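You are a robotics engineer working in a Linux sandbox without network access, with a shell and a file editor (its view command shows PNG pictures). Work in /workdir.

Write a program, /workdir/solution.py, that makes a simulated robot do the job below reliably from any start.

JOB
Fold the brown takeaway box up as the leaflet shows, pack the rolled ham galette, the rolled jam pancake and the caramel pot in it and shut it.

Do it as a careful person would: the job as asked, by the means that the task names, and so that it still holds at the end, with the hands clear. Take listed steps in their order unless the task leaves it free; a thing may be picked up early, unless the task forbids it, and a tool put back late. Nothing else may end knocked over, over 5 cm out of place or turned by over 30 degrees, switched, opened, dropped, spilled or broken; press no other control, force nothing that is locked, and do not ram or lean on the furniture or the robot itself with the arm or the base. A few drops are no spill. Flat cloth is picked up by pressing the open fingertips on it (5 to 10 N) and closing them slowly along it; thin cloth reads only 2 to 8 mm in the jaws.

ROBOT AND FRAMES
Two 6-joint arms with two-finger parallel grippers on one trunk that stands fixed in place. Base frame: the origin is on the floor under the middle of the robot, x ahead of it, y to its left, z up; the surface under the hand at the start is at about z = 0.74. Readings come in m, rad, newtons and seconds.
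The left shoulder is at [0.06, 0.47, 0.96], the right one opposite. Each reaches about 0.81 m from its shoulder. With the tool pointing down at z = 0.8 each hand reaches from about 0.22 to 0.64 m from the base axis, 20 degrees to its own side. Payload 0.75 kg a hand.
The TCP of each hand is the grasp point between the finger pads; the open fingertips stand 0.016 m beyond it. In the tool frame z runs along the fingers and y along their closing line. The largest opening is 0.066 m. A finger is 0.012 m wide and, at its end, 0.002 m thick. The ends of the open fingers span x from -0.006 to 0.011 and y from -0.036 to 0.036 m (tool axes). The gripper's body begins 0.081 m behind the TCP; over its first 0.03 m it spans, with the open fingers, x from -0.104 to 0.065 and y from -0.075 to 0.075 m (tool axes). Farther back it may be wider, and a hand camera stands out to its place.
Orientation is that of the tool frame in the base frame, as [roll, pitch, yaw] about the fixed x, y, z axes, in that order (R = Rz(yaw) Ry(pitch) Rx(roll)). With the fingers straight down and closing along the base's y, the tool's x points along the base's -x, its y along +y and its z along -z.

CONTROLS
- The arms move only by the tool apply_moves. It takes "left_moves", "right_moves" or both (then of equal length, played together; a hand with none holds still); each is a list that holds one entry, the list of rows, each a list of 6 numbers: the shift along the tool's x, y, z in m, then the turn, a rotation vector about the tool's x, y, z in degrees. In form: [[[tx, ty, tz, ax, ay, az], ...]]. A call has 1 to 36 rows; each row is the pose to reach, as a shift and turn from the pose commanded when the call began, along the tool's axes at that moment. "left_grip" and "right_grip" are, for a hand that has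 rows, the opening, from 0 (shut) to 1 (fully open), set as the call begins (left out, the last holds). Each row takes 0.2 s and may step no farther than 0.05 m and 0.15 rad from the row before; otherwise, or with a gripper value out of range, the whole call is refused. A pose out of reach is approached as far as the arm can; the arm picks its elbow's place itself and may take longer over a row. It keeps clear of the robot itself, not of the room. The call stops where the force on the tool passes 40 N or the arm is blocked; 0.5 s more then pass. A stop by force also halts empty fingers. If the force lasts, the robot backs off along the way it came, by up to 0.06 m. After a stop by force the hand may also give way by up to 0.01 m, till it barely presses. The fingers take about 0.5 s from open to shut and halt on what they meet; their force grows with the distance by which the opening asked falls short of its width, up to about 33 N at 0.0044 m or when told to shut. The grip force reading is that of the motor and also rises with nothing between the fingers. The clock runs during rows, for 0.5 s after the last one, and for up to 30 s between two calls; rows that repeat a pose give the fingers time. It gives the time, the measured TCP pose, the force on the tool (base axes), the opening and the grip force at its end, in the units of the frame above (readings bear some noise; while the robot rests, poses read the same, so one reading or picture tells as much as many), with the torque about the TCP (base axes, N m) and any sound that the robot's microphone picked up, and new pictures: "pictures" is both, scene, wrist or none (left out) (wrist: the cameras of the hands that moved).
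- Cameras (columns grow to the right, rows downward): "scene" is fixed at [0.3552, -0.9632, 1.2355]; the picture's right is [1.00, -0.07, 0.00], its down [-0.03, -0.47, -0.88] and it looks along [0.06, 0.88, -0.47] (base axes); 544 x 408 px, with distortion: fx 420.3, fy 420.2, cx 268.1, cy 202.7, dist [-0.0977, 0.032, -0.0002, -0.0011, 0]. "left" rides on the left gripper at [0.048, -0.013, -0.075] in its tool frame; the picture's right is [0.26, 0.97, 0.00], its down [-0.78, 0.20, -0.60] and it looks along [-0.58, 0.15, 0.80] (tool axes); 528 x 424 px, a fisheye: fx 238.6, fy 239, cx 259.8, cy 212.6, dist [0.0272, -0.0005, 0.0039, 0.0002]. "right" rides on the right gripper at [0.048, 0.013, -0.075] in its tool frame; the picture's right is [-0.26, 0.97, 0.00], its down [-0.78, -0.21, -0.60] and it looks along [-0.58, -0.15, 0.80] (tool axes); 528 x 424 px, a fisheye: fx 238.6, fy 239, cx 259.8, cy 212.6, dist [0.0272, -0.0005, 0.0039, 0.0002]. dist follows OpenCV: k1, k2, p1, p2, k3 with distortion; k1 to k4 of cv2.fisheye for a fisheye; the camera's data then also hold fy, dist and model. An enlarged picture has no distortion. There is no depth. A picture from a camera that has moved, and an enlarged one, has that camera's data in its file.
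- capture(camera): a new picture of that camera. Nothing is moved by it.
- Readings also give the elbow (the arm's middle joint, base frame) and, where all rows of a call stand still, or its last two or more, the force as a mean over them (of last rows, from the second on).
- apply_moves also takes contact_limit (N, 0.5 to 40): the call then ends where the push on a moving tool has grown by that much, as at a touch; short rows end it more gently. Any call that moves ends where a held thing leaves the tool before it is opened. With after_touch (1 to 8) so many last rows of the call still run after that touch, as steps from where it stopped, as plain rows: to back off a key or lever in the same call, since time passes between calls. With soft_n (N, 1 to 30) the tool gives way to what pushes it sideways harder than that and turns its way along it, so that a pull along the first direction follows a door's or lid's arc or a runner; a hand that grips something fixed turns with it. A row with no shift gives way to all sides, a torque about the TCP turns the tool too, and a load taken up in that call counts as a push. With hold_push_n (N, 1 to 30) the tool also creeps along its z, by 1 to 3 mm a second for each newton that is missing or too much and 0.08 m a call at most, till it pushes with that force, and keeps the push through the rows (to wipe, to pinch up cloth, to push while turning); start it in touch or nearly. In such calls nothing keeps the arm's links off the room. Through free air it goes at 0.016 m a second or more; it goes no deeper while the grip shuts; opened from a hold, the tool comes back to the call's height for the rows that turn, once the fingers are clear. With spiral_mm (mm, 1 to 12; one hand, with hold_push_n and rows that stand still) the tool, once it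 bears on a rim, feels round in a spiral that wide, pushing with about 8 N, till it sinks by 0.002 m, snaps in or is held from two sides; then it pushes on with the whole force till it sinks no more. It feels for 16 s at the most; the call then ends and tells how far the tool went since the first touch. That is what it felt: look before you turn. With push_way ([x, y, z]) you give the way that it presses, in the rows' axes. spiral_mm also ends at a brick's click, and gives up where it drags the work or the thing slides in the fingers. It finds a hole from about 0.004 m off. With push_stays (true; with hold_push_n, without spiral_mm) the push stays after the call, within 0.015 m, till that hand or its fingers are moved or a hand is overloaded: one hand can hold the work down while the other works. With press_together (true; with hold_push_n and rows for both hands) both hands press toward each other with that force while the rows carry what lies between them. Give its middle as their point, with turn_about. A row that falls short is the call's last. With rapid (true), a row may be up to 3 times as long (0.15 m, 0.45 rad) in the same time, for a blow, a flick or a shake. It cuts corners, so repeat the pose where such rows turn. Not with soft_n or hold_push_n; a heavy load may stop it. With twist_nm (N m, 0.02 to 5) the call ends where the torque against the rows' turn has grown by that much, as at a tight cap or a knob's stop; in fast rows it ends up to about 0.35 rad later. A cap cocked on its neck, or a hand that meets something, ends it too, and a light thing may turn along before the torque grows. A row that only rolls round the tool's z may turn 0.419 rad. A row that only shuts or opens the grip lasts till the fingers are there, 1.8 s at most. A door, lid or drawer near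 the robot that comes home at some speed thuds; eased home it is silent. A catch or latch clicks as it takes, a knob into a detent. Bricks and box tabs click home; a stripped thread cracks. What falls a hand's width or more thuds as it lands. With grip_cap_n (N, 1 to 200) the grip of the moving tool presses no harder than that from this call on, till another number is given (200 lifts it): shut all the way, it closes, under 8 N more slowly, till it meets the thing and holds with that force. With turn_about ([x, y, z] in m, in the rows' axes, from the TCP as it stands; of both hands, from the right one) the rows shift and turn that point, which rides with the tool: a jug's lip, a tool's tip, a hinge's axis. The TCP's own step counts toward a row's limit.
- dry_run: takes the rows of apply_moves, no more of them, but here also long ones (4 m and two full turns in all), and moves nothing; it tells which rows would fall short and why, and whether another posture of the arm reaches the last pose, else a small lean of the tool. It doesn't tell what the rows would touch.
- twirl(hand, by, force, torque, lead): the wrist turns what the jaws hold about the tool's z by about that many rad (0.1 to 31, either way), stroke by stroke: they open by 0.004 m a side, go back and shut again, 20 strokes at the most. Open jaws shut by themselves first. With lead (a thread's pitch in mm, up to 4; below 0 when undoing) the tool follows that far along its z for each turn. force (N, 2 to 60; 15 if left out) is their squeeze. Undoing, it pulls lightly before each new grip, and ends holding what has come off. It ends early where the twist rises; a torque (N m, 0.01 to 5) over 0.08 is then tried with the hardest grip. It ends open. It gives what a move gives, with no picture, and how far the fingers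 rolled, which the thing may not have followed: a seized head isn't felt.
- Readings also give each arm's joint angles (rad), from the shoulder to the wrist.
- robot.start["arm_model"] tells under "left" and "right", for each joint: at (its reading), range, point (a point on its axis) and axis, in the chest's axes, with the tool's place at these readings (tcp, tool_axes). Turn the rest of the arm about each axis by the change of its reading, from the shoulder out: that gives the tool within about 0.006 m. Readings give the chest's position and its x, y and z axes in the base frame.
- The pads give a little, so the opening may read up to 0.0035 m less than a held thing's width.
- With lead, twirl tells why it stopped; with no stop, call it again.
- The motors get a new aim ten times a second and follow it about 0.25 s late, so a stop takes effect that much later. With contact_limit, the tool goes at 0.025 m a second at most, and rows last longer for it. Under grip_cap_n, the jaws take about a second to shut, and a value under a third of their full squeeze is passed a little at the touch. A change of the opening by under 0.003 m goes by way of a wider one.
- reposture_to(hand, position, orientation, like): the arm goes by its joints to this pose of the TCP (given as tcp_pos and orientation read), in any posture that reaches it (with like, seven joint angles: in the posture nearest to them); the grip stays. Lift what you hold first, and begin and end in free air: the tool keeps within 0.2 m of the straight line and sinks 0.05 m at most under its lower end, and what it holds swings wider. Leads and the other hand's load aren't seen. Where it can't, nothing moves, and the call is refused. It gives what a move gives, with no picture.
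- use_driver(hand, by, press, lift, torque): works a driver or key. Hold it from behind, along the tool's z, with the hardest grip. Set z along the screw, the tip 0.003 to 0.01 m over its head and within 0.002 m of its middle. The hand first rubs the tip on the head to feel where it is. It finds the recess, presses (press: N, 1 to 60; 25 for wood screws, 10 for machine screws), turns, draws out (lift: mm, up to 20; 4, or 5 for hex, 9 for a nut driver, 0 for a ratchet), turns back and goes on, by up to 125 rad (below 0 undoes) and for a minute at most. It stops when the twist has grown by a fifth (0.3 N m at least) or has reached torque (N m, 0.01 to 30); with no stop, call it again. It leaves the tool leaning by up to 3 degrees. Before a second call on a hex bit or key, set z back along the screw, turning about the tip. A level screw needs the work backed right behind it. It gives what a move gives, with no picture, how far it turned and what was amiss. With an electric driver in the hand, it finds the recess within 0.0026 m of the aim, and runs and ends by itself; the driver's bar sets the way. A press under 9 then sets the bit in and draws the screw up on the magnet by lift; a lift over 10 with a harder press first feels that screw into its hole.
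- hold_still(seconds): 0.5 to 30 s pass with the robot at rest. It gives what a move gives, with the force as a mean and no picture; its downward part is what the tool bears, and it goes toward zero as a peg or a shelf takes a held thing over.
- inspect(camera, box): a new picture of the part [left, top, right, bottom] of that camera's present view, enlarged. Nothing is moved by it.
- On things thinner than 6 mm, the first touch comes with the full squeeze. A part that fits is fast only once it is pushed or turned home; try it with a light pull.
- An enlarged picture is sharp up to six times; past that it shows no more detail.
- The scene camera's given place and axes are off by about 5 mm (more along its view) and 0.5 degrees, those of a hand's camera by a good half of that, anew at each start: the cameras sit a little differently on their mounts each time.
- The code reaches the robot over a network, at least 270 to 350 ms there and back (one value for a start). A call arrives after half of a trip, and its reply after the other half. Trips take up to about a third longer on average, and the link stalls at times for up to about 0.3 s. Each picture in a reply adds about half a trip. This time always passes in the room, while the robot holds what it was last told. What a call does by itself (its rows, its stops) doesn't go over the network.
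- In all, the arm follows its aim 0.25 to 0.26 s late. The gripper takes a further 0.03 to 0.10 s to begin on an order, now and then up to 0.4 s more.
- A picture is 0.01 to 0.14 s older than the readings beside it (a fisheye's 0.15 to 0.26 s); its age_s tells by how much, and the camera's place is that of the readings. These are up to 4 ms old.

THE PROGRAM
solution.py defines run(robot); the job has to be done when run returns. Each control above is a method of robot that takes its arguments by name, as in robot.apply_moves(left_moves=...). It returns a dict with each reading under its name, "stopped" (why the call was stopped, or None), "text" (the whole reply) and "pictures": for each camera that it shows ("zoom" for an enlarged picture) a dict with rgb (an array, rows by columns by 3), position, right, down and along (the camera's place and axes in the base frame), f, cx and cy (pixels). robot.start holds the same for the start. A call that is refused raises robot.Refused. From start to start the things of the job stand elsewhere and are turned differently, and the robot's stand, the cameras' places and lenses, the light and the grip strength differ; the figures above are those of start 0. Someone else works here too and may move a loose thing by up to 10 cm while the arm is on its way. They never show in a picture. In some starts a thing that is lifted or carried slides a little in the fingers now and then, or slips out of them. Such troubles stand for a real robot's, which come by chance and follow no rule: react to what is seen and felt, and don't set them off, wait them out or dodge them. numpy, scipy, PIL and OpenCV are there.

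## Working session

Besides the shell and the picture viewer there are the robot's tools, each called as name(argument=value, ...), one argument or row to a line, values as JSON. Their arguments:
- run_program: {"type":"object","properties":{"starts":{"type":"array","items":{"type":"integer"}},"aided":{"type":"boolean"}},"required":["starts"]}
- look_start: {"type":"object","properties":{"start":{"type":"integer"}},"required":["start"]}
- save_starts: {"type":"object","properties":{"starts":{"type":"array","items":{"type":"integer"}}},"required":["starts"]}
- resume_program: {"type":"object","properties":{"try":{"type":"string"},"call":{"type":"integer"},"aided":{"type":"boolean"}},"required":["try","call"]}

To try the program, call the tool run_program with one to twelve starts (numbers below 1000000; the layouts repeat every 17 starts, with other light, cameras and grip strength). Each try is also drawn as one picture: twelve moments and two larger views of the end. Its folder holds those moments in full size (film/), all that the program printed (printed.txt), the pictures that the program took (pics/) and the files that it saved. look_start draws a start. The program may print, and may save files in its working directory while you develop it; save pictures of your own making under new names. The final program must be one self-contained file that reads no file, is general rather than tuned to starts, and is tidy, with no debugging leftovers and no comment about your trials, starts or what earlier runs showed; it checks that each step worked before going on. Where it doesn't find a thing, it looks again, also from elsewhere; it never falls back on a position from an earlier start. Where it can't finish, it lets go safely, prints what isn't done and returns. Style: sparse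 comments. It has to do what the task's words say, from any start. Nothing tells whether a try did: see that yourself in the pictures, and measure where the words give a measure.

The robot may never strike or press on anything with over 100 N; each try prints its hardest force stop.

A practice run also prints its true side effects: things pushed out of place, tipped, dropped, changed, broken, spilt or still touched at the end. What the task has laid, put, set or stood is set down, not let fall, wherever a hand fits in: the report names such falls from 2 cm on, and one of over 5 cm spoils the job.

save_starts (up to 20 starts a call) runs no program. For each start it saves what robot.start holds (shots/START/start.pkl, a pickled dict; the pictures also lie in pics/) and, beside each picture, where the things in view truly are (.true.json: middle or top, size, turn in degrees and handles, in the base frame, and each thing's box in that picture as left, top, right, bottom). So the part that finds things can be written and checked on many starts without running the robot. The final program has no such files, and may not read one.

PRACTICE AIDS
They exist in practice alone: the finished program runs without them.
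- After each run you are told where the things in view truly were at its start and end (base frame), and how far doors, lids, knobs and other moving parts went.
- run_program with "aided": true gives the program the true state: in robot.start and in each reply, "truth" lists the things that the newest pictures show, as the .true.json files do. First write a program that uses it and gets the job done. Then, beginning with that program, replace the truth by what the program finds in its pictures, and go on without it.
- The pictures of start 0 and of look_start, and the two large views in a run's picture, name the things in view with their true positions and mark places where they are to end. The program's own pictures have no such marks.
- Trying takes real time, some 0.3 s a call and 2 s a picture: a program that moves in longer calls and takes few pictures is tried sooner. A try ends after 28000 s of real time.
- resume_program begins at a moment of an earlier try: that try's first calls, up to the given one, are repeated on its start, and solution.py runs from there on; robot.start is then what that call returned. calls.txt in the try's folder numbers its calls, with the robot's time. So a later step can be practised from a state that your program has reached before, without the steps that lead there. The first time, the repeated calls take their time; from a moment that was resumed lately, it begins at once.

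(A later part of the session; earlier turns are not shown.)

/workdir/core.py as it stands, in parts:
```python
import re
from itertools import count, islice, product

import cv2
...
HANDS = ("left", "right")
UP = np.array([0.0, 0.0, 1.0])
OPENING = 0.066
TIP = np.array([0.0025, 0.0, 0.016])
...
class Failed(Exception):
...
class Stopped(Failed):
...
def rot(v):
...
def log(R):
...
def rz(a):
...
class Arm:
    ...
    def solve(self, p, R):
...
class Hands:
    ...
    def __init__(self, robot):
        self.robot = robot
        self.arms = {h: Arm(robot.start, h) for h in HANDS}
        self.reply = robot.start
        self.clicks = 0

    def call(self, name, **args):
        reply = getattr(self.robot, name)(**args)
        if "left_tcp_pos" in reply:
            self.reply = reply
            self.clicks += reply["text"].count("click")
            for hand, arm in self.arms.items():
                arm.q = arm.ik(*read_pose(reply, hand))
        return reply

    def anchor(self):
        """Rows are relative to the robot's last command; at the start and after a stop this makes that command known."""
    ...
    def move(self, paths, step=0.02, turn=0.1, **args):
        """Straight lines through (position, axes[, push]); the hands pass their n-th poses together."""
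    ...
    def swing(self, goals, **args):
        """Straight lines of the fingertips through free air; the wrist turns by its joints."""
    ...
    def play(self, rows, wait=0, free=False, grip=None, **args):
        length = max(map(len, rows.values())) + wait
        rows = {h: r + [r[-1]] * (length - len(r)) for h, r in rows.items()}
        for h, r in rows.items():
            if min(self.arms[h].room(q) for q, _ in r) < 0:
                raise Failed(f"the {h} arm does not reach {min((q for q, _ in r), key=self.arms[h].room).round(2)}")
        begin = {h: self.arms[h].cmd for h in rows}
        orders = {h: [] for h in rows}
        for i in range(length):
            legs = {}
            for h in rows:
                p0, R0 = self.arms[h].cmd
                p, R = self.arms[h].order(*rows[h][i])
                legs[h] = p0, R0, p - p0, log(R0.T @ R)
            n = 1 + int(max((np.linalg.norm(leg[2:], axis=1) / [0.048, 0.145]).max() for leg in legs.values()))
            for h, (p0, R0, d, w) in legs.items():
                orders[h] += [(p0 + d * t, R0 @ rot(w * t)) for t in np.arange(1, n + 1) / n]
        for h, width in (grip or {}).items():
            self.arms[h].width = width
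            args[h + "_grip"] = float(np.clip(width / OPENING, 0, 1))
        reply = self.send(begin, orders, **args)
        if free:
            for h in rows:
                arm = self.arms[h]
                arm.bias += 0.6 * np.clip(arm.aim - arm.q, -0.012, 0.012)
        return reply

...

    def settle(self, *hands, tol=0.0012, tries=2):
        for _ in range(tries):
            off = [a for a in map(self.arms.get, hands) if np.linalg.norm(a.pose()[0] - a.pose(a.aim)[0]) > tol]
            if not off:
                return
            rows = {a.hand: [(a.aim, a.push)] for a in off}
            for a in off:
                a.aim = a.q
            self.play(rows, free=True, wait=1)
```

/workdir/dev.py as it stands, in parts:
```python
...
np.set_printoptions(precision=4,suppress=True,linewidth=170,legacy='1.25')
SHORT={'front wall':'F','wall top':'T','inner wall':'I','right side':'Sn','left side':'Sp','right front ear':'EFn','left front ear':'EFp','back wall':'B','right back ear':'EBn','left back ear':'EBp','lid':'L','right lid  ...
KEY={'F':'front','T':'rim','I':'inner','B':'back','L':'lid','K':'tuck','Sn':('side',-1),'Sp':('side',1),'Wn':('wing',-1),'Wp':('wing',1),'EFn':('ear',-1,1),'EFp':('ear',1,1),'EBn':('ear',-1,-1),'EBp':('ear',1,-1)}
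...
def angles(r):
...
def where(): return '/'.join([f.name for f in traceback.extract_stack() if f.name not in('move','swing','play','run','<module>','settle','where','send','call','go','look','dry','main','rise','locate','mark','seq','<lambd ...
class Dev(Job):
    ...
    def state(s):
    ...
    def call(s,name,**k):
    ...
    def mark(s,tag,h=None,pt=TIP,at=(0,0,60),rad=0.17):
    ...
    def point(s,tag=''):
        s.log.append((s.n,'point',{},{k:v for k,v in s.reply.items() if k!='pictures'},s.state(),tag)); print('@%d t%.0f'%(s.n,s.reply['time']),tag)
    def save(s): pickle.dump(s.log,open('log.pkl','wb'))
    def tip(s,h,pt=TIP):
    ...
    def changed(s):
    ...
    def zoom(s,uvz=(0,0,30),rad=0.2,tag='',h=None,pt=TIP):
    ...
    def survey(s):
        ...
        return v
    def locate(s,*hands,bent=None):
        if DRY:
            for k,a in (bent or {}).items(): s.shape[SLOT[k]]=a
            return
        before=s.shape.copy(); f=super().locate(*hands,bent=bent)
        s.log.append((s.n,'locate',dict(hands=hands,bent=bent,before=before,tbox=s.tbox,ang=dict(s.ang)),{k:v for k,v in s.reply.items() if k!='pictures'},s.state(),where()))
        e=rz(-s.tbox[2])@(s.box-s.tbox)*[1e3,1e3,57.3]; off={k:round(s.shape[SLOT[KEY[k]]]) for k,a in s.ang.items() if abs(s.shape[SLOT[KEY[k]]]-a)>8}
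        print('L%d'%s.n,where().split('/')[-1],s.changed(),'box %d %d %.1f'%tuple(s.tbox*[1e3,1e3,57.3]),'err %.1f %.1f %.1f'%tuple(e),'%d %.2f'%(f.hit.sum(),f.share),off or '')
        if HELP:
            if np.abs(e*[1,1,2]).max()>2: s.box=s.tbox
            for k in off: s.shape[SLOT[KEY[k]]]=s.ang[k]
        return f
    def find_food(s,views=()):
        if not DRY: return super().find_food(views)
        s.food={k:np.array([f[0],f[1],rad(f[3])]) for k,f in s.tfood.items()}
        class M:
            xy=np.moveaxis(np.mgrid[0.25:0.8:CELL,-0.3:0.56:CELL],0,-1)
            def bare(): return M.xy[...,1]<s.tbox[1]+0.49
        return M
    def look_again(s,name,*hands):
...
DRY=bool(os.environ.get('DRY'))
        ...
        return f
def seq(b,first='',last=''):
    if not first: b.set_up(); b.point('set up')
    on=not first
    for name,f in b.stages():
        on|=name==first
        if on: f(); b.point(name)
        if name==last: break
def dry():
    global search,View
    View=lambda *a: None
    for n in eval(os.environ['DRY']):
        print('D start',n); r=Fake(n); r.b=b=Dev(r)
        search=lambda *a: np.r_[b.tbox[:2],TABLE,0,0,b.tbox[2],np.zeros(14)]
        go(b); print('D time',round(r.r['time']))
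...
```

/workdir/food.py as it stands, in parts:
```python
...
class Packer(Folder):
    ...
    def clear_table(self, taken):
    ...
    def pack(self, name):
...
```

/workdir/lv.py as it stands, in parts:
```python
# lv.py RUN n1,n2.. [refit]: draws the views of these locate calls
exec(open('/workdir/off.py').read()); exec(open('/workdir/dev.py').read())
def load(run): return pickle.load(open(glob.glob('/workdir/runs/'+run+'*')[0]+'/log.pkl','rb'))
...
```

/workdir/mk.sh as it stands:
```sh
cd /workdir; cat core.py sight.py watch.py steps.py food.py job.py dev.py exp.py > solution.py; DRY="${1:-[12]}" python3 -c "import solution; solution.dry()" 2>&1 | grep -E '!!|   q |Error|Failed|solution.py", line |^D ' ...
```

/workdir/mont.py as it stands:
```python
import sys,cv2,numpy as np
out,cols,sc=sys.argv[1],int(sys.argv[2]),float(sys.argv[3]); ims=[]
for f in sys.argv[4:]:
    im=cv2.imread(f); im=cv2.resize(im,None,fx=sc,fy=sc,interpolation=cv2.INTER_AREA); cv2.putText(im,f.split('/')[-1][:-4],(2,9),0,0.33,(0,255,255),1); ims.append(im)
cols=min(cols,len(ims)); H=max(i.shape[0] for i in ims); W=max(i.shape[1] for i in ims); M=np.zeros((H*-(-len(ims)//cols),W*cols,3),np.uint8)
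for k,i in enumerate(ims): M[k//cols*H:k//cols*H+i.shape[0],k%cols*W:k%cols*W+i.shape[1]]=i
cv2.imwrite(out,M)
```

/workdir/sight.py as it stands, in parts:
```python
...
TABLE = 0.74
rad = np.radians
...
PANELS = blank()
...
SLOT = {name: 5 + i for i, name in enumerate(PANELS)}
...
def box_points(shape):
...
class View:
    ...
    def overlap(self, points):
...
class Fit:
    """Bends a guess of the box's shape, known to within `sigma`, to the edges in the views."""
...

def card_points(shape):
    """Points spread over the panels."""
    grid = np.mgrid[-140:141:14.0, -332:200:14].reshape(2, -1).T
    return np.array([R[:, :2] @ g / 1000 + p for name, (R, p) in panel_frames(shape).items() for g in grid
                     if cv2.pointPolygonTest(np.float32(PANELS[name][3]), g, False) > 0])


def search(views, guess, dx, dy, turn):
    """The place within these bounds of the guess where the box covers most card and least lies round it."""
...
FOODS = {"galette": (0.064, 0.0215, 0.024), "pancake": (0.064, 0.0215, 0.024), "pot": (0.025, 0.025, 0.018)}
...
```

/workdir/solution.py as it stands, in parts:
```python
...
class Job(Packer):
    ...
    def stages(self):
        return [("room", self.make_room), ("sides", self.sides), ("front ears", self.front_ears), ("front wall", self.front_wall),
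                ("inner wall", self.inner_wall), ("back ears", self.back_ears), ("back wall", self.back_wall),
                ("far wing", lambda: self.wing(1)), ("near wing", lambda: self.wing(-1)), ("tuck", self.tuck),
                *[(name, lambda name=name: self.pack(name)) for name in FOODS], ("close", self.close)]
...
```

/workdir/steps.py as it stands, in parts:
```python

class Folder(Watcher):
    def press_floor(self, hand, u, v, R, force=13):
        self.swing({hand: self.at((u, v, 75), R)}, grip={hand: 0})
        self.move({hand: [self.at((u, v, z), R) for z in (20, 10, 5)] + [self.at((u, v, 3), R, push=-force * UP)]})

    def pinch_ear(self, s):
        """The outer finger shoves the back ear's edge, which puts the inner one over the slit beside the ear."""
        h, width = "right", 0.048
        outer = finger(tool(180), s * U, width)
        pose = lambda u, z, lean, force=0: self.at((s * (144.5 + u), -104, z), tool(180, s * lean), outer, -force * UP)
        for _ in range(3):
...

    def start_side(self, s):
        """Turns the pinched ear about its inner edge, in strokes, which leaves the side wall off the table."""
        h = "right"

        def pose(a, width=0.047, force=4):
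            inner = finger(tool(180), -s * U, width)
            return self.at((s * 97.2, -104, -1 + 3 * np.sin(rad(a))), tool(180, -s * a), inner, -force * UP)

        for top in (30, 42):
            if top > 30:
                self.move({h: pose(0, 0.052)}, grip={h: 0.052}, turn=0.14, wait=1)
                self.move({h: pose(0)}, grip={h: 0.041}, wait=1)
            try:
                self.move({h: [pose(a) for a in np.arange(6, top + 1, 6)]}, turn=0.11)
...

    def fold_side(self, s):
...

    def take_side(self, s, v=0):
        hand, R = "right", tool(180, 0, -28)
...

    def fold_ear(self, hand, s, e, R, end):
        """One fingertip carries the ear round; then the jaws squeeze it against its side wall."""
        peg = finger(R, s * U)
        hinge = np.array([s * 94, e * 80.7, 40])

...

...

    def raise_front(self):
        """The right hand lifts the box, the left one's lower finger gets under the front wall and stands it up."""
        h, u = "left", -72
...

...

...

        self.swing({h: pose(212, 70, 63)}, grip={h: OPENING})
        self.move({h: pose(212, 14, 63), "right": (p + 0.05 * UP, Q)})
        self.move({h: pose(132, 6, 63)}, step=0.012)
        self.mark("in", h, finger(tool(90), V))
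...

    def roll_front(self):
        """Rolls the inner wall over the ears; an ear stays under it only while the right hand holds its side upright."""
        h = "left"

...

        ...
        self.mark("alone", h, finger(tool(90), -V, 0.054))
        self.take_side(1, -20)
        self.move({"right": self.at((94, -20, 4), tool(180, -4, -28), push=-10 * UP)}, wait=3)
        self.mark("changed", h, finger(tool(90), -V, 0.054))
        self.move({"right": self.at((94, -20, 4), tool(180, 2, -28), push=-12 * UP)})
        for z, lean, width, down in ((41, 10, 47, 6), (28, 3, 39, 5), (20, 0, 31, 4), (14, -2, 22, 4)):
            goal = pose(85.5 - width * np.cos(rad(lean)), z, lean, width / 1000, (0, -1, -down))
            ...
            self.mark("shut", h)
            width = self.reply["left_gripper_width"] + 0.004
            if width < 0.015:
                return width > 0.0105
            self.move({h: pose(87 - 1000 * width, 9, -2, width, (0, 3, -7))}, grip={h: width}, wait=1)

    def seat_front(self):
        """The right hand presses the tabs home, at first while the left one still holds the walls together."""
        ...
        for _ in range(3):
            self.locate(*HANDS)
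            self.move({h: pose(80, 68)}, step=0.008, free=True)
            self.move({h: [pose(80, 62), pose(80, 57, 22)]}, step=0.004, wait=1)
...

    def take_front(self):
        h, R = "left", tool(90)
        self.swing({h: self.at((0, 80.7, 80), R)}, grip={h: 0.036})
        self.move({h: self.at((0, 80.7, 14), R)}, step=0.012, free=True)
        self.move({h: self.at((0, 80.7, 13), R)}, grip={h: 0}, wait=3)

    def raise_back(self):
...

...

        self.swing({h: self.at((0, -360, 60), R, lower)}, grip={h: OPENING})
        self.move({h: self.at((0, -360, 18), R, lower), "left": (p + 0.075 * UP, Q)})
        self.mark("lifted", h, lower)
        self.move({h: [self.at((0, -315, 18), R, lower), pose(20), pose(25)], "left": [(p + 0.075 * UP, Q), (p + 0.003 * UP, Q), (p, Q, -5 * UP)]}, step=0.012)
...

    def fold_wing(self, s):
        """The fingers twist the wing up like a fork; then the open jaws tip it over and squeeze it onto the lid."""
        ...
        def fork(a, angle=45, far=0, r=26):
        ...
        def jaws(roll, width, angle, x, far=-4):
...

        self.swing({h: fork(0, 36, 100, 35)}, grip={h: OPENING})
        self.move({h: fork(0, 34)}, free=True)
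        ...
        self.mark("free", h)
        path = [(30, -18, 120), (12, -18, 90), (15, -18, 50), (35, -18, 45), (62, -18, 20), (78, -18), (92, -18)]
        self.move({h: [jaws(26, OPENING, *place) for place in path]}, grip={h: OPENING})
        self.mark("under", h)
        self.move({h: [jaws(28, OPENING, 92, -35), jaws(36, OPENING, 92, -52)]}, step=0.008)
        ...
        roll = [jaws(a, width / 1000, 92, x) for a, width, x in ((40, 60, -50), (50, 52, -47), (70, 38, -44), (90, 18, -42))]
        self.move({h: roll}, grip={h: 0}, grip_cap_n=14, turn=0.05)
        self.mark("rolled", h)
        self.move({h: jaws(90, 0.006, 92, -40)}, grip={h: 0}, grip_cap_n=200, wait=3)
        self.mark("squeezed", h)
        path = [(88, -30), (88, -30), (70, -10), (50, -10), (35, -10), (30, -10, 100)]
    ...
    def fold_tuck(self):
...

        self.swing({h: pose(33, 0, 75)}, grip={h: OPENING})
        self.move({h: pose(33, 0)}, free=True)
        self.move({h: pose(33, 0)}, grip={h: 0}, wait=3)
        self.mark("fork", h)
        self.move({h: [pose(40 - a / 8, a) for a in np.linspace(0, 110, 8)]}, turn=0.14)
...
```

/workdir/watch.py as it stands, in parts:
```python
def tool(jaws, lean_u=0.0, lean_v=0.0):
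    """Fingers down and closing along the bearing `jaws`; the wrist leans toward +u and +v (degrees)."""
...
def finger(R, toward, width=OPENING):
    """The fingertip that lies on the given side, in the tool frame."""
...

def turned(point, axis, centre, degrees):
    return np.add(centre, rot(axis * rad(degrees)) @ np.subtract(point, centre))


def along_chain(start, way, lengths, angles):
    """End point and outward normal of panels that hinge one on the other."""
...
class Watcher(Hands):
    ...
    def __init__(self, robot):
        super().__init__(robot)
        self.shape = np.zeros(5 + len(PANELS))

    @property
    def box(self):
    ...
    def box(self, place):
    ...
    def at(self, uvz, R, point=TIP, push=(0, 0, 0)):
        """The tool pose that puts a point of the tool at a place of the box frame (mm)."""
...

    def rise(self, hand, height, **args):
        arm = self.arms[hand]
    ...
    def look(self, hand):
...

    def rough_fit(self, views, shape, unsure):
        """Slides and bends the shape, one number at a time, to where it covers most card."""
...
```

```bash
cd /workdir && python3 - <<'EOF'
import re
s=open('core.py').read()
s=s.replace('''raise Failed(f"the {h} arm does not reach {min((q for q, _ in r), key=self.arms[h].room).round(2)}")''','''raise Stopped(f"the {h} arm does not reach that far")''')
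s=s.replace("        self.clicks = 0\n","").replace('''            self.clicks += reply["text"].count("click")\n''',"")
s=s[:s.index("    def settle(")].rstrip()+'''

    def width(self, hand):
        return self.reply[hand + "_gripper_width"]
'''
open('core.py','w').write(s)

s=open('watch.py').read()
s=s.replace('''def turned(point, axis, centre, degrees):
    return np.add(centre, rot(axis * rad(degrees)) @ np.subtract(point, centre))


''','')
s=s.replace('''        self.shape = np.zeros(5 + len(PANELS))
''','''        self.shape = np.zeros(5 + len(PANELS))
        self.locked = []
''')
s=s.replace('''    def rise(self''','''    def local(self, points):
        return 1000 * (points - self.shape[:3]) @ rz(self.box[2])

    def near(self, place, tolerance):
        return np.linalg.norm((self.box - place) * [1, 1, 0.15]) < tolerance

    def rise(self''',1)
a=s.index("    def rough_fit")
s=s[:a]+'''    def rough_fit(self, views, guess, unsure, loose):
        """Slides and bends the shape, one number at a time, to where it covers most card."""
        def score(s):
            return coverage(views, s) - 6 * np.abs(s - guess)[6:].sum()

        bends = [(SLOT[name], np.arange(0, 121, 8) - guess[SLOT[name]]) for name in unsure]
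        slides = [(0, np.arange(-3, 4) * 0.005), (1, np.arange(-3, 4) * 0.005), (5, np.arange(-3, 4) * 0.035)]
        sways = [(6 + i, np.arange(-3, 4) * 4) for i in np.flatnonzero(loose)]
        shape = guess
        for i, steps in bends + slides + sways + slides:
            shape = max((shape + step * np.eye(len(shape))[i] for step in [0, *steps]), key=score)
        return shape

    def locate(self, *outcomes):
        """Measures the box anew; each outcome gives likely angles of the panels that were just worked on."""
        views, fits = [self.look(h) for h in HANDS], []
        for reach in (0, 0.12):
            for bent in outcomes or [{}]:
                guess = self.shape.copy()
                guess[[SLOT[name] for name in bent]] = list(bent.values())
                loose = (guess[6:] > 5) & [name not in self.locked for name in list(PANELS)[1:]]
                sigma = np.append([0.01, 0.01, 0.0007, 0.003, 0.003, 0.05], np.where(loose, 8, 0.7))
                if reach:
                    guess = search(views, guess, reach, reach, 30)
                fits.append(Fit(views, self.rough_fit(views, guess, bent if len(outcomes) == 1 else (), loose), sigma))
            fit = max(fits, key=lambda fit: coverage(views, fit.shape) * (2 + fit.share))
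            if fit.share > 0.75:
                break
        if fit.share < 0.5:
            raise Stopped("the box is not seen")
        self.shape = fit.shape
        self.shape[2:5] = TABLE, 0, 0
        self.shape[[SLOT[name] for name in self.locked]] = 90
        return fit

    def angle(self, *name):
        return self.shape[SLOT[name if len(name) > 1 else name[0]]]

    def lid_angle(self):
        return self.angle("back") + 0.72 * self.angle("lid")

    def hover(self, hand, pose, width):
        """Goes to a pose above the box, and follows the box if it was moved meanwhile."""
        for _ in range(3):
            before = self.box
            self.swing({hand: pose()}, grip={hand: width}, grip_cap_n=200, wait=1)
            self.locate()
            if self.near(before, 0.006):
                return

    def holds(self, hand):
        return self.arms[hand].width == 0 and self.width(hand) > 0.0008

    def stand_by(self, *hands, height=0):
        """Takes the hands up and back to where their cameras overlook the box."""
        x, y = np.clip(self.box[:2], [0.33, -0.16], [0.42, 0])
        raised = np.interp(self.lid_angle(), [5, 10, 40, 80], [0, 100, 100, 170])
        places = {"left": ((0, 170, 130 + height), tool(0, 0, 12)),
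                  "right": ((0, -170 - 0.3 * raised, 130 + max(raised, height)), tool(180, 0, -10))}
        for h in hands:
            self.rise(h, 75)
        goals = {h: (np.divide(p, 1000) + [x, y, TABLE] - R @ TIP, R) for h, (p, R) in places.items() if h in hands}
        self.swing(goals, grip=dict.fromkeys(hands, OPENING), grip_cap_n=200, wait=1)

    def review(self, *outcomes):
        for height in (0, 90):
            self.stand_by(*(h for h in HANDS if not self.holds(h)), height=height)
            try:
                return self.locate(*outcomes)
            except Stopped:
                self.withdraw()
        raise Failed("the box is not seen")

    def let_go(self, hand, width):
        self.move({hand: self.arms[hand].pose()}, grip={hand: width}, grip_cap_n=200, wait=2)
        self.rise(hand, 75)

    def withdraw(self):
        """Frees both hands, wherever they were stopped."""
        for h, arm in self.arms.items():
            p, R = arm.pose()
            for back in (0, 0.04, 0.09):
                with suppress(Stopped):
                    self.move({h: (p - back * R[:, 2], R)}, grip={h: min(self.width(h) + 0.01, OPENING)}, grip_cap_n=200, wait=1)
'''
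open('watch.py','w').write(s)
s=open('core.py').read().replace("import re\n","import re\nfrom contextlib import suppress\n",1); open('core.py','w').write(s)

s=open('sight.py').read()
s=s.replace('''def card_points(shape):''','''def coverage(views, shape):
    points = box_points(shape)
    return sum(view.overlap(points) for view in views)


def card_points(shape):''')
open('sight.py','w').write(s)

s=open('steps.py').read()
a=s.index("    def press_floor"); b=s.index("    def start_side")
s=s[:a]+'''    def press_floor(self):
        pose = lambda z, force=0: self.at((0, 40, z), tool(20, -15, 40), push=-force * UP)
        self.hover("left", lambda: pose(75), 0)
        self.move({"left": [pose(20), pose(10), pose(5), pose(3, 13)]})

    def pinch_ear(self, s):
        """The outer finger shoves the back ear's edge, which puts the inner one over the slit beside the ear."""
        h, width = "right", 0.048
        outer = finger(tool(180), s * U, width)
        pose = lambda u, z, lean, force=0: self.at((s * (144.5 + u), -104, z), tool(180, s * lean), outer, -force * UP)
        self.hover(h, lambda: pose(0, 70, 2), width)
        self.move({h: [pose(5, z, 5) for z in (25, 15, 10, 7)]}, free=True)
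        path = [pose(5, 0, 5, 2), pose(-2.5, 0, 5, 2), pose(-5, -0.5, 1, 3), pose(-5, -1.5, 0, 4)]
        self.move({h: path}, step=0.002, turn=0.02)
        self.move({h: path[-1]}, grip={h: 0.042}, wait=2)
        self.box = self.box - [*(rz(self.box[2]) @ U * s * 0.005)[:2], 0]
        self.mark("pinch", h)
        if self.width(h) < 0.0438:
            raise Stopped("the ear was missed")

    def drag(self, hand, goal, lift=0.004):
        p, R = self.arms[hand].pose()
        here = np.array([*self.box[:2], 0])
        path = []
        for t in np.linspace(0, 1, 6):
            x, y, turn = (np.array(goal) - self.box) * t
            path.append((here + [x, y, lift] + rz(turn) @ (p - here), rz(turn) @ R))
        try:
            self.move({hand: path + [(path[-1][0] - lift * UP, path[-1][1])]}, step=0.012, turn=0.06, carrying=True)
        finally:
            end, Q = self.arms[hand].pose()
            turn = log(Q @ R.T)[2]
            self.box = *(end + rz(turn) @ (here - p))[:2], self.box[2] + turn

'''+s[b:]
a=s.index("    def take_side"); b=s.index("    def fold_ear")
s=s[:a]+'''    def take_side(self, s, v=0, look=True):
        h = "right"
        pose = lambda u, z, force=0: self.at((s * u, v, z), tool(180, 0, -28), push=-force * UP)
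        if look:
            self.hover(h, lambda: pose(104, 75), 0.05)
        else:
            self.swing({h: pose(104, 75)}, grip={h: 0.05})
        self.move({h: pose(94, 12)}, step=0.012, free=True)
        self.move({h: pose(94, 11)}, grip={h: 0}, wait=4)
        if not self.holds(h):
            raise Stopped("the side wall was missed")

    def lean_side(self, s, angle):
        """Sets the held side wall at this angle and presses the box down by it."""
        v = self.local(self.arms["right"].tip())[1]
        self.move({"right": self.at((s * 94, v, 4), tool(180, s * (90 - angle), -28), push=-10 * UP)}, wait=2)

'''+s[b:]
s=s.replace('''        """One fingertip carries the ear round; then the jaws squeeze it against its side wall."""\n''','')
s=s.replace('''        self.take_side(1, -20)
        self.move({"right": self.at((94, -20, 4), tool(180, -4, -28), push=-10 * UP)}, wait=3)
''','''        self.take_side(1, -20, look=False)
        self.lean_side(1, 94)
''').replace('''        self.move({"right": self.at((94, -20, 4), tool(180, 2, -28), push=-12 * UP)})\n''','''        self.lean_side(1, 88)\n''')
s=s.replace('''            width = self.reply["left_gripper_width"] + 0.004
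            if width < 0.015:
                return width > 0.0105
            self.move({h: pose(87 - 1000 * width, 9, -2, width, (0, 3, -7))}, grip={h: width}, wait=1)
''','''            if self.width(h) < 0.011:
                break
            width = self.width(h) + 0.004
            self.move({h: pose(87 - 1000 * width, 9, -2, width, (0, 3, -7))}, grip={h: width}, wait=1)
        if not 0.006 < self.width(h) < 0.011:
            raise Stopped("the inner wall does not lie against the front wall")
''')
s=s.replace("            self.locate(*HANDS)\n","            self.locate(dict.fromkeys(TRAY, 90))\n")
s=s.replace('''        self.swing({h: self.at((0, 80.7, 80), R)}, grip={h: 0.036})
''','''        self.hover(h, lambda: self.at((0, 80.7, 80), R), 0.03)
''').replace('''        self.move({h: self.at((0, 80.7, 13), R)}, grip={h: 0}, wait=3)
''','''        self.move({h: self.at((0, 80.7, 13), R)}, grip={h: 0}, wait=4)
        if not 0.006 < self.width(h) < 0.012:
            raise Stopped("the front wall was missed")
''')
s=s.replace('''        self.move({h: roll}, grip={h: 0}, grip_cap_n=14, turn=0.05)
        self.mark("rolled", h)
        self.move({h: jaws(90, 0.006, 92, -40)}, grip={h: 0}, grip_cap_n=200, wait=3)
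''','''        self.move({h: roll}, grip={h: 0}, grip_cap_n=14, turn=0.05, wait=2)
''').replace("for place in path]}, grip={h: OPENING})\n        self.mark(\"done\", h)","for place in path]}, grip={h: OPENING}, grip_cap_n=200)\n        self.mark(\"done\", h)\n        self.rise(h, 200)")
a=s.index("        self.swing({h: fork(0, 36, 100, 35)}"); b=s.index("        path = [(30, -18, 120)")
s=s[:a]+'''        rest = self.lid_angle() + 2
        if self.angle("wing", s) < 35:
            self.swing({h: fork(0, rest + 2, 100, 35)}, grip={h: OPENING})
            self.move({h: fork(0, rest)}, free=True)
            self.move({h: fork(0, rest)}, grip={h: 0}, wait=4)
            self.mark("fork", h)
            self.move({h: fork(0)})
            self.move({h: [fork(a) for a in np.linspace(0, 120, 9)]}, grip={h: 0.0035}, turn=0.14)
            self.mark("twisted", h)
            out = [fork(a) for a in (105, 90, 75)] + [fork(75, 42, 50, 45), fork(90, 42, 110, 45)]
            self.move({h: out}, grip={h: 0.012}, turn=0.14)
        else:
            self.swing({h: fork(90, 42, 110, 45)})
'''+s[b:]
s=s.replace('''        self.swing({h: pose(33, 0, 75)}, grip={h: OPENING})
        self.move({h: pose(33, 0)}, free=True)
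        self.move({h: pose(33, 0)}, grip={h: 0}, wait=3)
''','''        rest = self.lid_angle() - 2
        self.swing({h: pose(rest, 0, 75)}, grip={h: OPENING})
        self.move({h: pose(rest, 0)}, free=True)
        self.move({h: pose(rest, 0)}, grip={h: 0}, wait=4)
''')
s=s.replace('''        self.move({h: pose(212, 14, 63), "right": (p + 0.05 * UP, Q)})
''','''        self.move({h: pose(212, 14, 63), "right": (p + 0.05 * UP, Q)}, carrying=True)
''').replace('''"left": (p + 0.075 * UP, Q)})\n''','''"left": (p + 0.075 * UP, Q)}, carrying=True)\n''')
s=s.replace('''

class Folder(Watcher):''','''

TRAY = ["front", "rim", "inner", ("side", 1), ("side", -1), ("ear", 1, 1), ("ear", -1, 1)]


class Folder(Watcher):''',1)
open('steps.py','w').write(s)
EOF
cat > job.py <<'EOF'


class Job(Packer):
    def set_up(self):
        self.anchor()
        mosaic = self.find_food(self.survey())
        self.table = KDTree(mosaic.xy[mosaic.bare()])
        room = box_points(self.shape)[..., 0].max()
        self.stations = {1: (0.355, -0.125, 0), -1: (np.clip(room - 0.112, 0.403, 0.43), -0.125, rad(-7))}

    def make_room(self):
        self.swing({"right": (np.array([0.33, -0.33, TABLE + 0.17]), tool(180, 0, -10))})
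        stops = [self.box, self.stations[1], (0.4, -0.125, 0), self.box, self.stations[1], self.stations[-1]]
        card = card_points(0 * self.shape)
        swept = [card @ rz(p[2]).T + p for a, b in zip(stops, stops[1:]) for p in np.linspace(a, b, 8)]
        lane = np.mgrid[0.268:0.32:0.01, 0:0.21:0.01, 0:1].reshape(3, -1).T
        self.clear_table(KDTree(np.vstack([*swept, lane])[:, :2]))
        self.rise("left", 130)
        self.swing({"left": (np.array([0.36, 0.07, TABLE + 0.16]), tool(0, 0, 12))})

    def repeat(self, action, done, *outcomes, tries=4):
        """Does the action and looks at the box, till it is seen to have worked."""
        for _ in range(tries):
            try:
                action()
            except Stopped as why:
                print("D stop", why)
                self.withdraw()
            self.review(*outcomes)
            if done():
                return
        raise Failed("the card does not stay as folded")

    def hold(self, hand, take, place):
        """Brings the box to a place by one of its walls and presses it down there."""
        if not self.holds(hand):
            take()
        for tolerance in (0.004, 0.015, 0.015):
            if not self.near(place, tolerance):
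                self.drag(hand, place)
            self.move({hand: (*self.arms[hand].pose(), -13 * UP)}, wait=1)
            self.locate()
            if self.holds(hand) and self.near(place, 0.015):
                return
        raise Stopped("the box does not follow the hand")

    def hold_side(self, s, *place):
        self.hold("right", lambda: self.take_side(s), place)

    def hold_front(self, *place):
        self.hold("left", self.take_front, place)

    def fetch_blank(self):
        """Ends with the far back ear pinched and the blank at its station."""
        arm = self.arms["right"]
        reaches = lambda s: arm.room(arm.solve(*self.at((126 * s, -104, 0), tool(180, 5 * s))[:2])) > 0.1
        self.make_room()
        if not reaches(1):
            self.pinch_ear(-1)
            self.drag("right", (0.4, -0.125, 0))
            self.let_go("right", 0.052)
        self.pinch_ear(1)
        self.drag("right", self.stations[1])
        self.locate()
        if not self.near(self.stations[1], 0.03):
            raise Stopped("the blank does not follow the hand")

    def side(self, s):
        def start():
            if s > 0:
                self.fetch_blank()
            else:
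                if not self.near(self.stations[s], 0.01):
                    self.hold_side(1, *self.stations[s])
                    self.let_go("right", 0.04)
                self.pinch_ear(s)
            self.start_side(s)

        def fold():
            self.press_floor()
            self.fold_side(s)

        self.repeat(start, lambda: self.angle("side", s) > 15, {("side", s): 25}, tries=6)
        self.repeat(fold, lambda: self.angle("side", s) > 55, {("side", s): 70})

    def front_ear(self, s):
        def fold():
            self.hold_side(-1, 0.365, -0.125, 0)
            self.fold_ear("left", s, 1, tool(0, 0, 38), 147 - 9 * s)

        self.repeat(fold, lambda: self.angle("ear", s, 1) > 50, {("ear", s, 1): 72 - 6 * s})

    def front_wall(self):
        def fold():
            self.hold_side(-1, 0.365, -0.125, 0)
            self.raise_front()

        self.repeat(fold, lambda: self.angle("front") > 28, {"front": 40})

    def inner_wall(self):
        def fold():
            self.hold_side(-1, 0.365, -0.07, 0)
            self.lean_side(-1, 94)
            self.roll_front()
            self.seat_front()

        sprung = dict(zip(TRAY, (50, 48, 48, 73, 73, 76, 78)))
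        self.repeat(fold, lambda: min(map(self.angle, TRAY[:3])) > 75, dict.fromkeys(TRAY, 90), sprung)
        self.locked = TRAY

    def back_ear(self, s):
        def fold():
            self.hold_front(0.365, -0.03, 0)
            self.fold_ear("right", s, -1, tool(180, 0, -25), 160)

        self.repeat(fold, lambda: self.angle("ear", s, -1) > 60, {("ear", s, -1): 85})

    def back_wall(self):
        def fold():
            self.hold_front(0.365, -0.03, 0)
            self.shape[SLOT["back"]] = 32
            self.raise_back()

        self.repeat(fold, lambda: self.lid_angle() > 22, {"back": 32})

    def wing(self, s):
        def fold():
            self.hold_front(*((0.365, -0.03, 0) if s > 0 else (0.387, -0.03, 0.1)))
            self.fold_wing(s)

        self.repeat(fold, lambda: self.angle("wing", s) > 87, {"back": 38, ("wing", s): 98})

    def tuck(self):
        def fold():
            self.hold_front(0.365, -0.03, 0)
            self.fold_tuck()

        self.repeat(fold, lambda: self.angle("tuck") > 35, {"back": 14, "lid": 26, "tuck": 53})
        self.let_go("left", 0.03)
        self.review()

    def close(self):
        def fold():
            self.hold_front(0.365, -0.03, 0)
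            self.shut()

        self.review()
        for name in FOODS:
            self.look_again(name, *HANDS)
            self.pack(name)
        shut, sprung = ({"back": a, "lid": b, "tuck": c} for a, b, c in ((90, 90, 90), (48, 44, 55)))
        self.repeat(fold, lambda: self.angle("back") + self.angle("lid") > 174, shut, sprung)

    def stages(self):
        both = lambda what, step: [(what, lambda s=s: step(s)) for s in (1, -1)]
        return [("finding the box and the food", self.set_up), *both("sides", self.side), *both("front ears", self.front_ear),
                ("front wall", self.front_wall), ("inner wall", self.inner_wall), *both("back ears", self.back_ear),
                ("back wall", self.back_wall), *both("lid wings", self.wing), ("lid flap", self.tuck),
                *[("packing the " + name, lambda name=name: self.pack(name)) for name in FOODS], ("shutting the lid", self.close)]


def run(robot):
    job = Job(robot)
    stages = job.stages()
    try:
        while stages:
            stages[0][1]()
            stages.pop(0)
    except (Failed, robot.Refused) as why:
        print(f"Gave up: {why}. Not done: {', '.join(dict(stages))}.")
        with suppress(robot.Refused):
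            job.withdraw()
EOF
python3 - <<'EOF'
s=open('/workdir/dev.py').read()
a=s.index("    def locate("); b=s.index("    def find_food")
s=s[:a]+'''    def locate(s,*outcomes):
        if DRY:
            for k,a in (outcomes or [{}])[0].items(): s.shape[SLOT[k]]=a
            return
        before=s.shape.copy(); f=None
        try: f=super().locate(*outcomes)
        finally:
            s.log.append((s.n,'locate',dict(hands=HANDS,bent=outcomes,before=before,tbox=s.tbox,ang=dict(s.ang)),{k:v for k,v in s.reply.items() if k!='pictures'},s.state(),where()))
            e=rz(-s.tbox[2])@(s.box-s.tbox)*[1e3,1e3,57.3]; now={**angles(s.log[-3][3]),**angles(s.log[-2][3])}
            off={k:(round(s.shape[SLOT[KEY[k]]]),a) for k,a in now.items() if abs(s.shape[SLOT[KEY[k]]]-a)>(12 if k[0] in 'EIT' else 7)}
            ch=s.changed()
            if ch or off or not f or f.share<0.85 or np.abs(e*[1,1,2.5]).max()>2: print('L%d'%s.n,ch,'@%d %d %.0f'%tuple(s.tbox*[1e3,1e3,57.3]),'e %.0f %.0f %.1f'%tuple(e),'%d %.2f'%(f.hit.sum(),f.share) if f and f.share<0.9 else '' if f else 'LOST',off or '')
        return f
    def width(s,h):
        if not DRY: return super().width(h)
        w=where()
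        return 0.046 if 'pinch' in w else 0.045 if 'carry' in w else 0.0084 if h=='left' else 0.002
    def holds(s,h):
        return super().holds(h) and (not DRY or s.arms[h].tip(s.arms[h].aim)[2]<0.77 and np.abs(s.local(s.arms[h].tip(s.arms[h].aim))).max()>70)
'''+s[b:]
a=s.index("def seq("); b=s.index("def dry(")
s=s[:a]+'''NAMES='set up,far side,near side,far front ear,near front ear,front wall,inner wall,far back ear,near back ear,back wall,far wing,near wing,tuck,galette,pancake,pot,close'.split(',')
def seq(b,first='set up',last=''):
    on=False
    for name,(_,f) in zip(NAMES,b.stages()):
        on|=name==first
        if on: f(); b.point(name)
        if name==last: break
'''+s[b:]
s=s.replace("print('@%d t%.0f'%(s.n,s.reply['time']),tag)","print('=%d'%s.n,tag)")
open('/workdir/dev.py','w').write(s)
EOF
cat > o.sh <<'EOF'
for d in /workdir/runs/$1*; do echo $d; grep -v '!!\|^D \[\|held$' $d/out.txt | sed "s/'//g; s/  */ /g; s/\. / /g; s/-0 /0 /g; s/\[[^]]*\]$//" | cut -c1-200 | tail -${2:-500} | sed -z 's/\n=/ =/g'; done
EOF
cat > exp.py <<'EOF'
MARK=('shut',)
def go(b):
    seq(b)
    for _ in range(2): b.call('hold_still',seconds=30); b.zoom(tag='creep')
EOF
sh mk.sh "[12,6,9]"
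```

```text
D start 12
D carry galette [539. 119.  26.] -> [520. 210. 270.] lean 7 off 0 cpu 1
D carry pot [336. 225. 149.] -> [340. 240. 149.] lean 0 off 0 cpu 1
  !! 112 fold/raise_front {'ltable': 11}
  !! 142 fold/seat_front {'arms': 11}
  !! 143 fold/seat_front {'arms': 10}
  !! 144 fold/seat_front {'arms': 10}
D carry galette [520. 210. 270.] -> [416. -36. 450.] lean 24 off -2 cpu 2
D carry pancake [425. 163. -98.] -> [314. -36.  90.] lean 7 off 0 cpu 2
D carry pot [340. 240. 149.] -> [365. -30. 464.] lean 7 off 0 cpu 3
D time 796
D start 6
  !! 99 fold/raise_front {'ltable': 11}
  !! 129 fold/seat_front {'arms': 11}
  !! 130 fold/seat_front {'arms': 10}
  !! 131 fold/seat_front {'arms': 10}
D rake galette
  !! 214 rake/rake {'lroom': 10}
D carry galette [ 688.  187. -159.] -> [ 535.  255. -150.] lean 40 off 38 cpu 5
D carry galette [ 535.  255. -150.] -> [ 416.  -36. -270.] lean 24 off -2 cpu 5
D carry pancake [376. 236. -68.] -> [314. -36.  90.] lean 7 off 0 cpu 5
D carry pot [525. 143.  11.] -> [365. -30. 101.] lean 7 off 0 cpu 5
D time 814
D start 9
D carry galette [557.  62. 164.] -> [520. 210. 120.] lean 32 off -3 cpu 6
D carry pancake [380. 192. -14.] -> [370. 225. -30.] lean 0 off 0 cpu 6
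  !! 70 start/pinch_ear {'rplat': 11}
  !! 71 start/pinch_ear {'rplat': 6}
  !! 112 fold/raise_front {'ltable': 11}
  !! 142 fold/seat_front {'arms': 11}
  !! 143 fold/seat_front {'arms': 10}
  !! 144 fold/seat_front {'arms': 10}
D carry galette [520. 210. 120.] -> [416. -36.  90.] lean 24 off -2 cpu 8
D carry pancake [370. 225. -30.] -> [314. -36.  90.] lean 7 off 0 cpu 8
D carry pot [304. 337.  57.] -> [365. -30. 102.] lean 7 off 0 cpu 8
D time 812
```

```bash
cd /workdir && cat exp.py && cat mk.sh o.sh z.sh && wc -l *.py && cat job.py
```

```text
MARK=('shut',)
def go(b):
    seq(b)
    for _ in range(2): b.call('hold_still',seconds=30); b.zoom(tag='creep')
cd /workdir; cat core.py sight.py watch.py steps.py food.py job.py dev.py exp.py > solution.py; DRY="${1:-[12]}" python3 -c "import solution; solution.dry()" 2>&1 | grep -E '!!|   q |Error|Failed|solution.py", line |^D ' | cut -c1-200
for d in /workdir/runs/$1*; do echo $d; grep -v '!!\|^D \[\|held$' $d/out.txt | sed "s/'//g; s/  */ /g; s/\. / /g; s/-0 /0 /g; s/\[[^]]*\]$//" | cut -c1-200 | tail -${2:-500} | sed -z 's/\n=/ =/g'; done
cd /workdir/runs/$1*; python3 /workdir/mont.py /tmp/m.png ${3:-4} ${4:-0.6} $(ls z*.png | tail -${2:-12})
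   296 core.py
   160 dev.py
     4 exp.py
    32 flat.py
   196 food.py
     7 hold.py
   172 job.py
    25 kin.py
    13 lg.py
    43 lib0.py
    17 lv.py
     7 mont.py
    21 off.py
    19 rect0.py
   305 sight.py
  1661 solution.py
   334 steps.py
    25 stiff.py
     7 t.py
     9 t2.py
    13 t3.py
    17 t4.py
     8 t5.py
    14 t6.py
    24 vis.py
   194 watch.py
  3623 total


class Job(Packer):
    def set_up(self):
        self.anchor()
        mosaic = self.find_food(self.survey())
        self.table = KDTree(mosaic.xy[mosaic.bare()])
        room = box_points(self.shape)[..., 0].max()
        self.stations = {1: (0.355, -0.125, 0), -1: (np.clip(room - 0.112, 0.403, 0.43), -0.125, rad(-7))}

    def make_room(self):
        self.swing({"right": (np.array([0.33, -0.33, TABLE + 0.17]), tool(180, 0, -10))})
        stops = [self.box, self.stations[1], (0.4, -0.125, 0), self.box, self.stations[1], self.stations[-1]]
        card = card_points(0 * self.shape)
        swept = [card @ rz(p[2]).T + p for a, b in zip(stops, stops[1:]) for p in np.linspace(a, b, 8)]
        lane = np.mgrid[0.268:0.32:0.01, 0:0.21:0.01, 0:1].reshape(3, -1).T
        self.clear_table(KDTree(np.vstack([*swept, lane])[:, :2]))
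        self.rise("left", 130)
        self.swing({"left": (np.array([0.36, 0.07, TABLE + 0.16]), tool(0, 0, 12))})

    def repeat(self, action, done, *outcomes, tries=4):
        """Does the action and looks at the box, till it is seen to have worked."""
        for _ in range(tries):
            try:
                action()
            except Stopped as why:
                print("D stop", why)
                self.withdraw()
            self.review(*outcomes)
            if done():
                return
        raise Failed("the card does not stay as folded")

    def hold(self, hand, take, place):
        """Brings the box to a place by one of its walls and presses it down there."""
        if not self.holds(hand):
            take()
        for tolerance in (0.004, 0.015, 0.015):
            if not self.near(place, tolerance):
                self.drag(hand, place)
            self.move({hand: (*self.arms[hand].pose(), -13 * UP)}, wait=1)
            self.locate()
            if self.holds(hand) and self.near(place, 0.015):
                return
        raise Stopped("the box does not follow the hand")

    def hold_side(self, s, *place):
        self.hold("right", lambda: self.take_side(s), place)

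    def hold_front(self, *place):
        self.hold("left", self.take_front, place)

    def fetch_blank(self):
        """Ends with the far back ear pinched and the blank at its station."""
        arm = self.arms["right"]
        reaches = lambda s: arm.room(arm.solve(*self.at((126 * s, -104, 0), tool(180, 5 * s))[:2])) > 0.1
        self.make_room()
        if not reaches(1):
            self.pinch_ear(-1)
            self.drag("right", (0.4, -0.125, 0))
            self.let_go("right", 0.052)
        self.pinch_ear(1)
        self.drag("right", self.stations[1])
        self.locate()
        if not self.near(self.stations[1], 0.03):
            raise Stopped("the blank does not follow the hand")

    def side(self, s):
        def start():
            if s > 0:
                self.fetch_blank()
            else:
                if not self.near(self.stations[s], 0.01):
                    self.hold_side(1, *self.stations[s])
                    self.let_go("right", 0.04)
                self.pinch_ear(s)
            self.start_side(s)

        def fold():
            self.press_floor()
            self.fold_side(s)

        self.repeat(start, lambda: self.angle("side", s) > 15, {("side", s): 25}, tries=6)
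        self.repeat(fold, lambda: self.angle("side", s) > 55, {("side", s): 70})

    def front_ear(self, s):
        def fold():
            self.hold_side(-1, 0.365, -0.125, 0)
            self.fold_ear("left", s, 1, tool(0, 0, 38), 147 - 9 * s)

        self.repeat(fold, lambda: self.angle("ear", s, 1) > 50, {("ear", s, 1): 72 - 6 * s})

    def front_wall(self):
        def fold():
            self.hold_side(-1, 0.365, -0.125, 0)
            self.raise_front()

        self.repeat(fold, lambda: self.angle("front") > 28, {"front": 40})

    def inner_wall(self):
        def fold():
            self.hold_side(-1, 0.365, -0.07, 0)
            self.lean_side(-1, 94)
            self.roll_front()
            self.seat_front()

        sprung = dict(zip(TRAY, (50, 48, 48, 73, 73, 76, 78)))
        self.repeat(fold, lambda: min(map(self.angle, TRAY[:3])) > 75, dict.fromkeys(TRAY, 90), sprung)
        self.locked = TRAY

    def back_ear(self, s):
        def fold():
            self.hold_front(0.365, -0.03, 0)
            self.fold_ear("right", s, -1, tool(180, 0, -25), 160)

        self.repeat(fold, lambda: self.angle("ear", s, -1) > 60, {("ear", s, -1): 85})

    def back_wall(self):
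        def fold():
            self.hold_front(0.365, -0.03, 0)
            self.shape[SLOT["back"]] = 32
            self.raise_back()

        self.repeat(fold, lambda: self.lid_angle() > 22, {"back": 32})

    def wing(self, s):
        def fold():
            self.hold_front(*((0.365, -0.03, 0) if s > 0 else (0.387, -0.03, 0.1)))
            self.fold_wing(s)

        self.repeat(fold, lambda: self.angle("wing", s) > 87, {"back": 38, ("wing", s): 98})

    def tuck(self):
        def fold():
            self.hold_front(0.365, -0.03, 0)
            self.fold_tuck()

        self.repeat(fold, lambda: self.angle("tuck") > 35, {"back": 14, "lid": 26, "tuck": 53})
        self.let_go("left", 0.03)
        self.review()

    def close(self):
        def fold():
            self.hold_front(0.365, -0.03, 0)
            self.shut()

        self.review()
        for name in FOODS:
            self.look_again(name, *HANDS)
            self.pack(name)
        shut, sprung = ({"back": a, "lid": b, "tuck": c} for a, b, c in ((90, 90, 90), (48, 44, 55)))
        self.repeat(fold, lambda: self.angle("back") + self.angle("lid") > 174, shut, sprung)

    def stages(self):
        both = lambda what, step: [(what, lambda s=s: step(s)) for s in (1, -1)]
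        return [("finding the box and the food", self.set_up), *both("sides", self.side), *both("front ears", self.front_ear),
                ("front wall", self.front_wall), ("inner wall", self.inner_wall), *both("back ears", self.back_ear),
                ("back wall", self.back_wall), *both("lid wings", self.wing), ("lid flap", self.tuck),
                *[("packing the " + name, lambda name=name: self.pack(name)) for name in FOODS], ("shutting the lid", self.close)]


def run(robot):
    job = Job(robot)
    stages = job.stages()
    try:
        while stages:
            stages[0][1]()
            stages.pop(0)
    except (Failed, robot.Refused) as why:
        print(f"Gave up: {why}. Not done: {', '.join(dict(stages))}.")
        with suppress(robot.Refused):
            job.withdraw()
```

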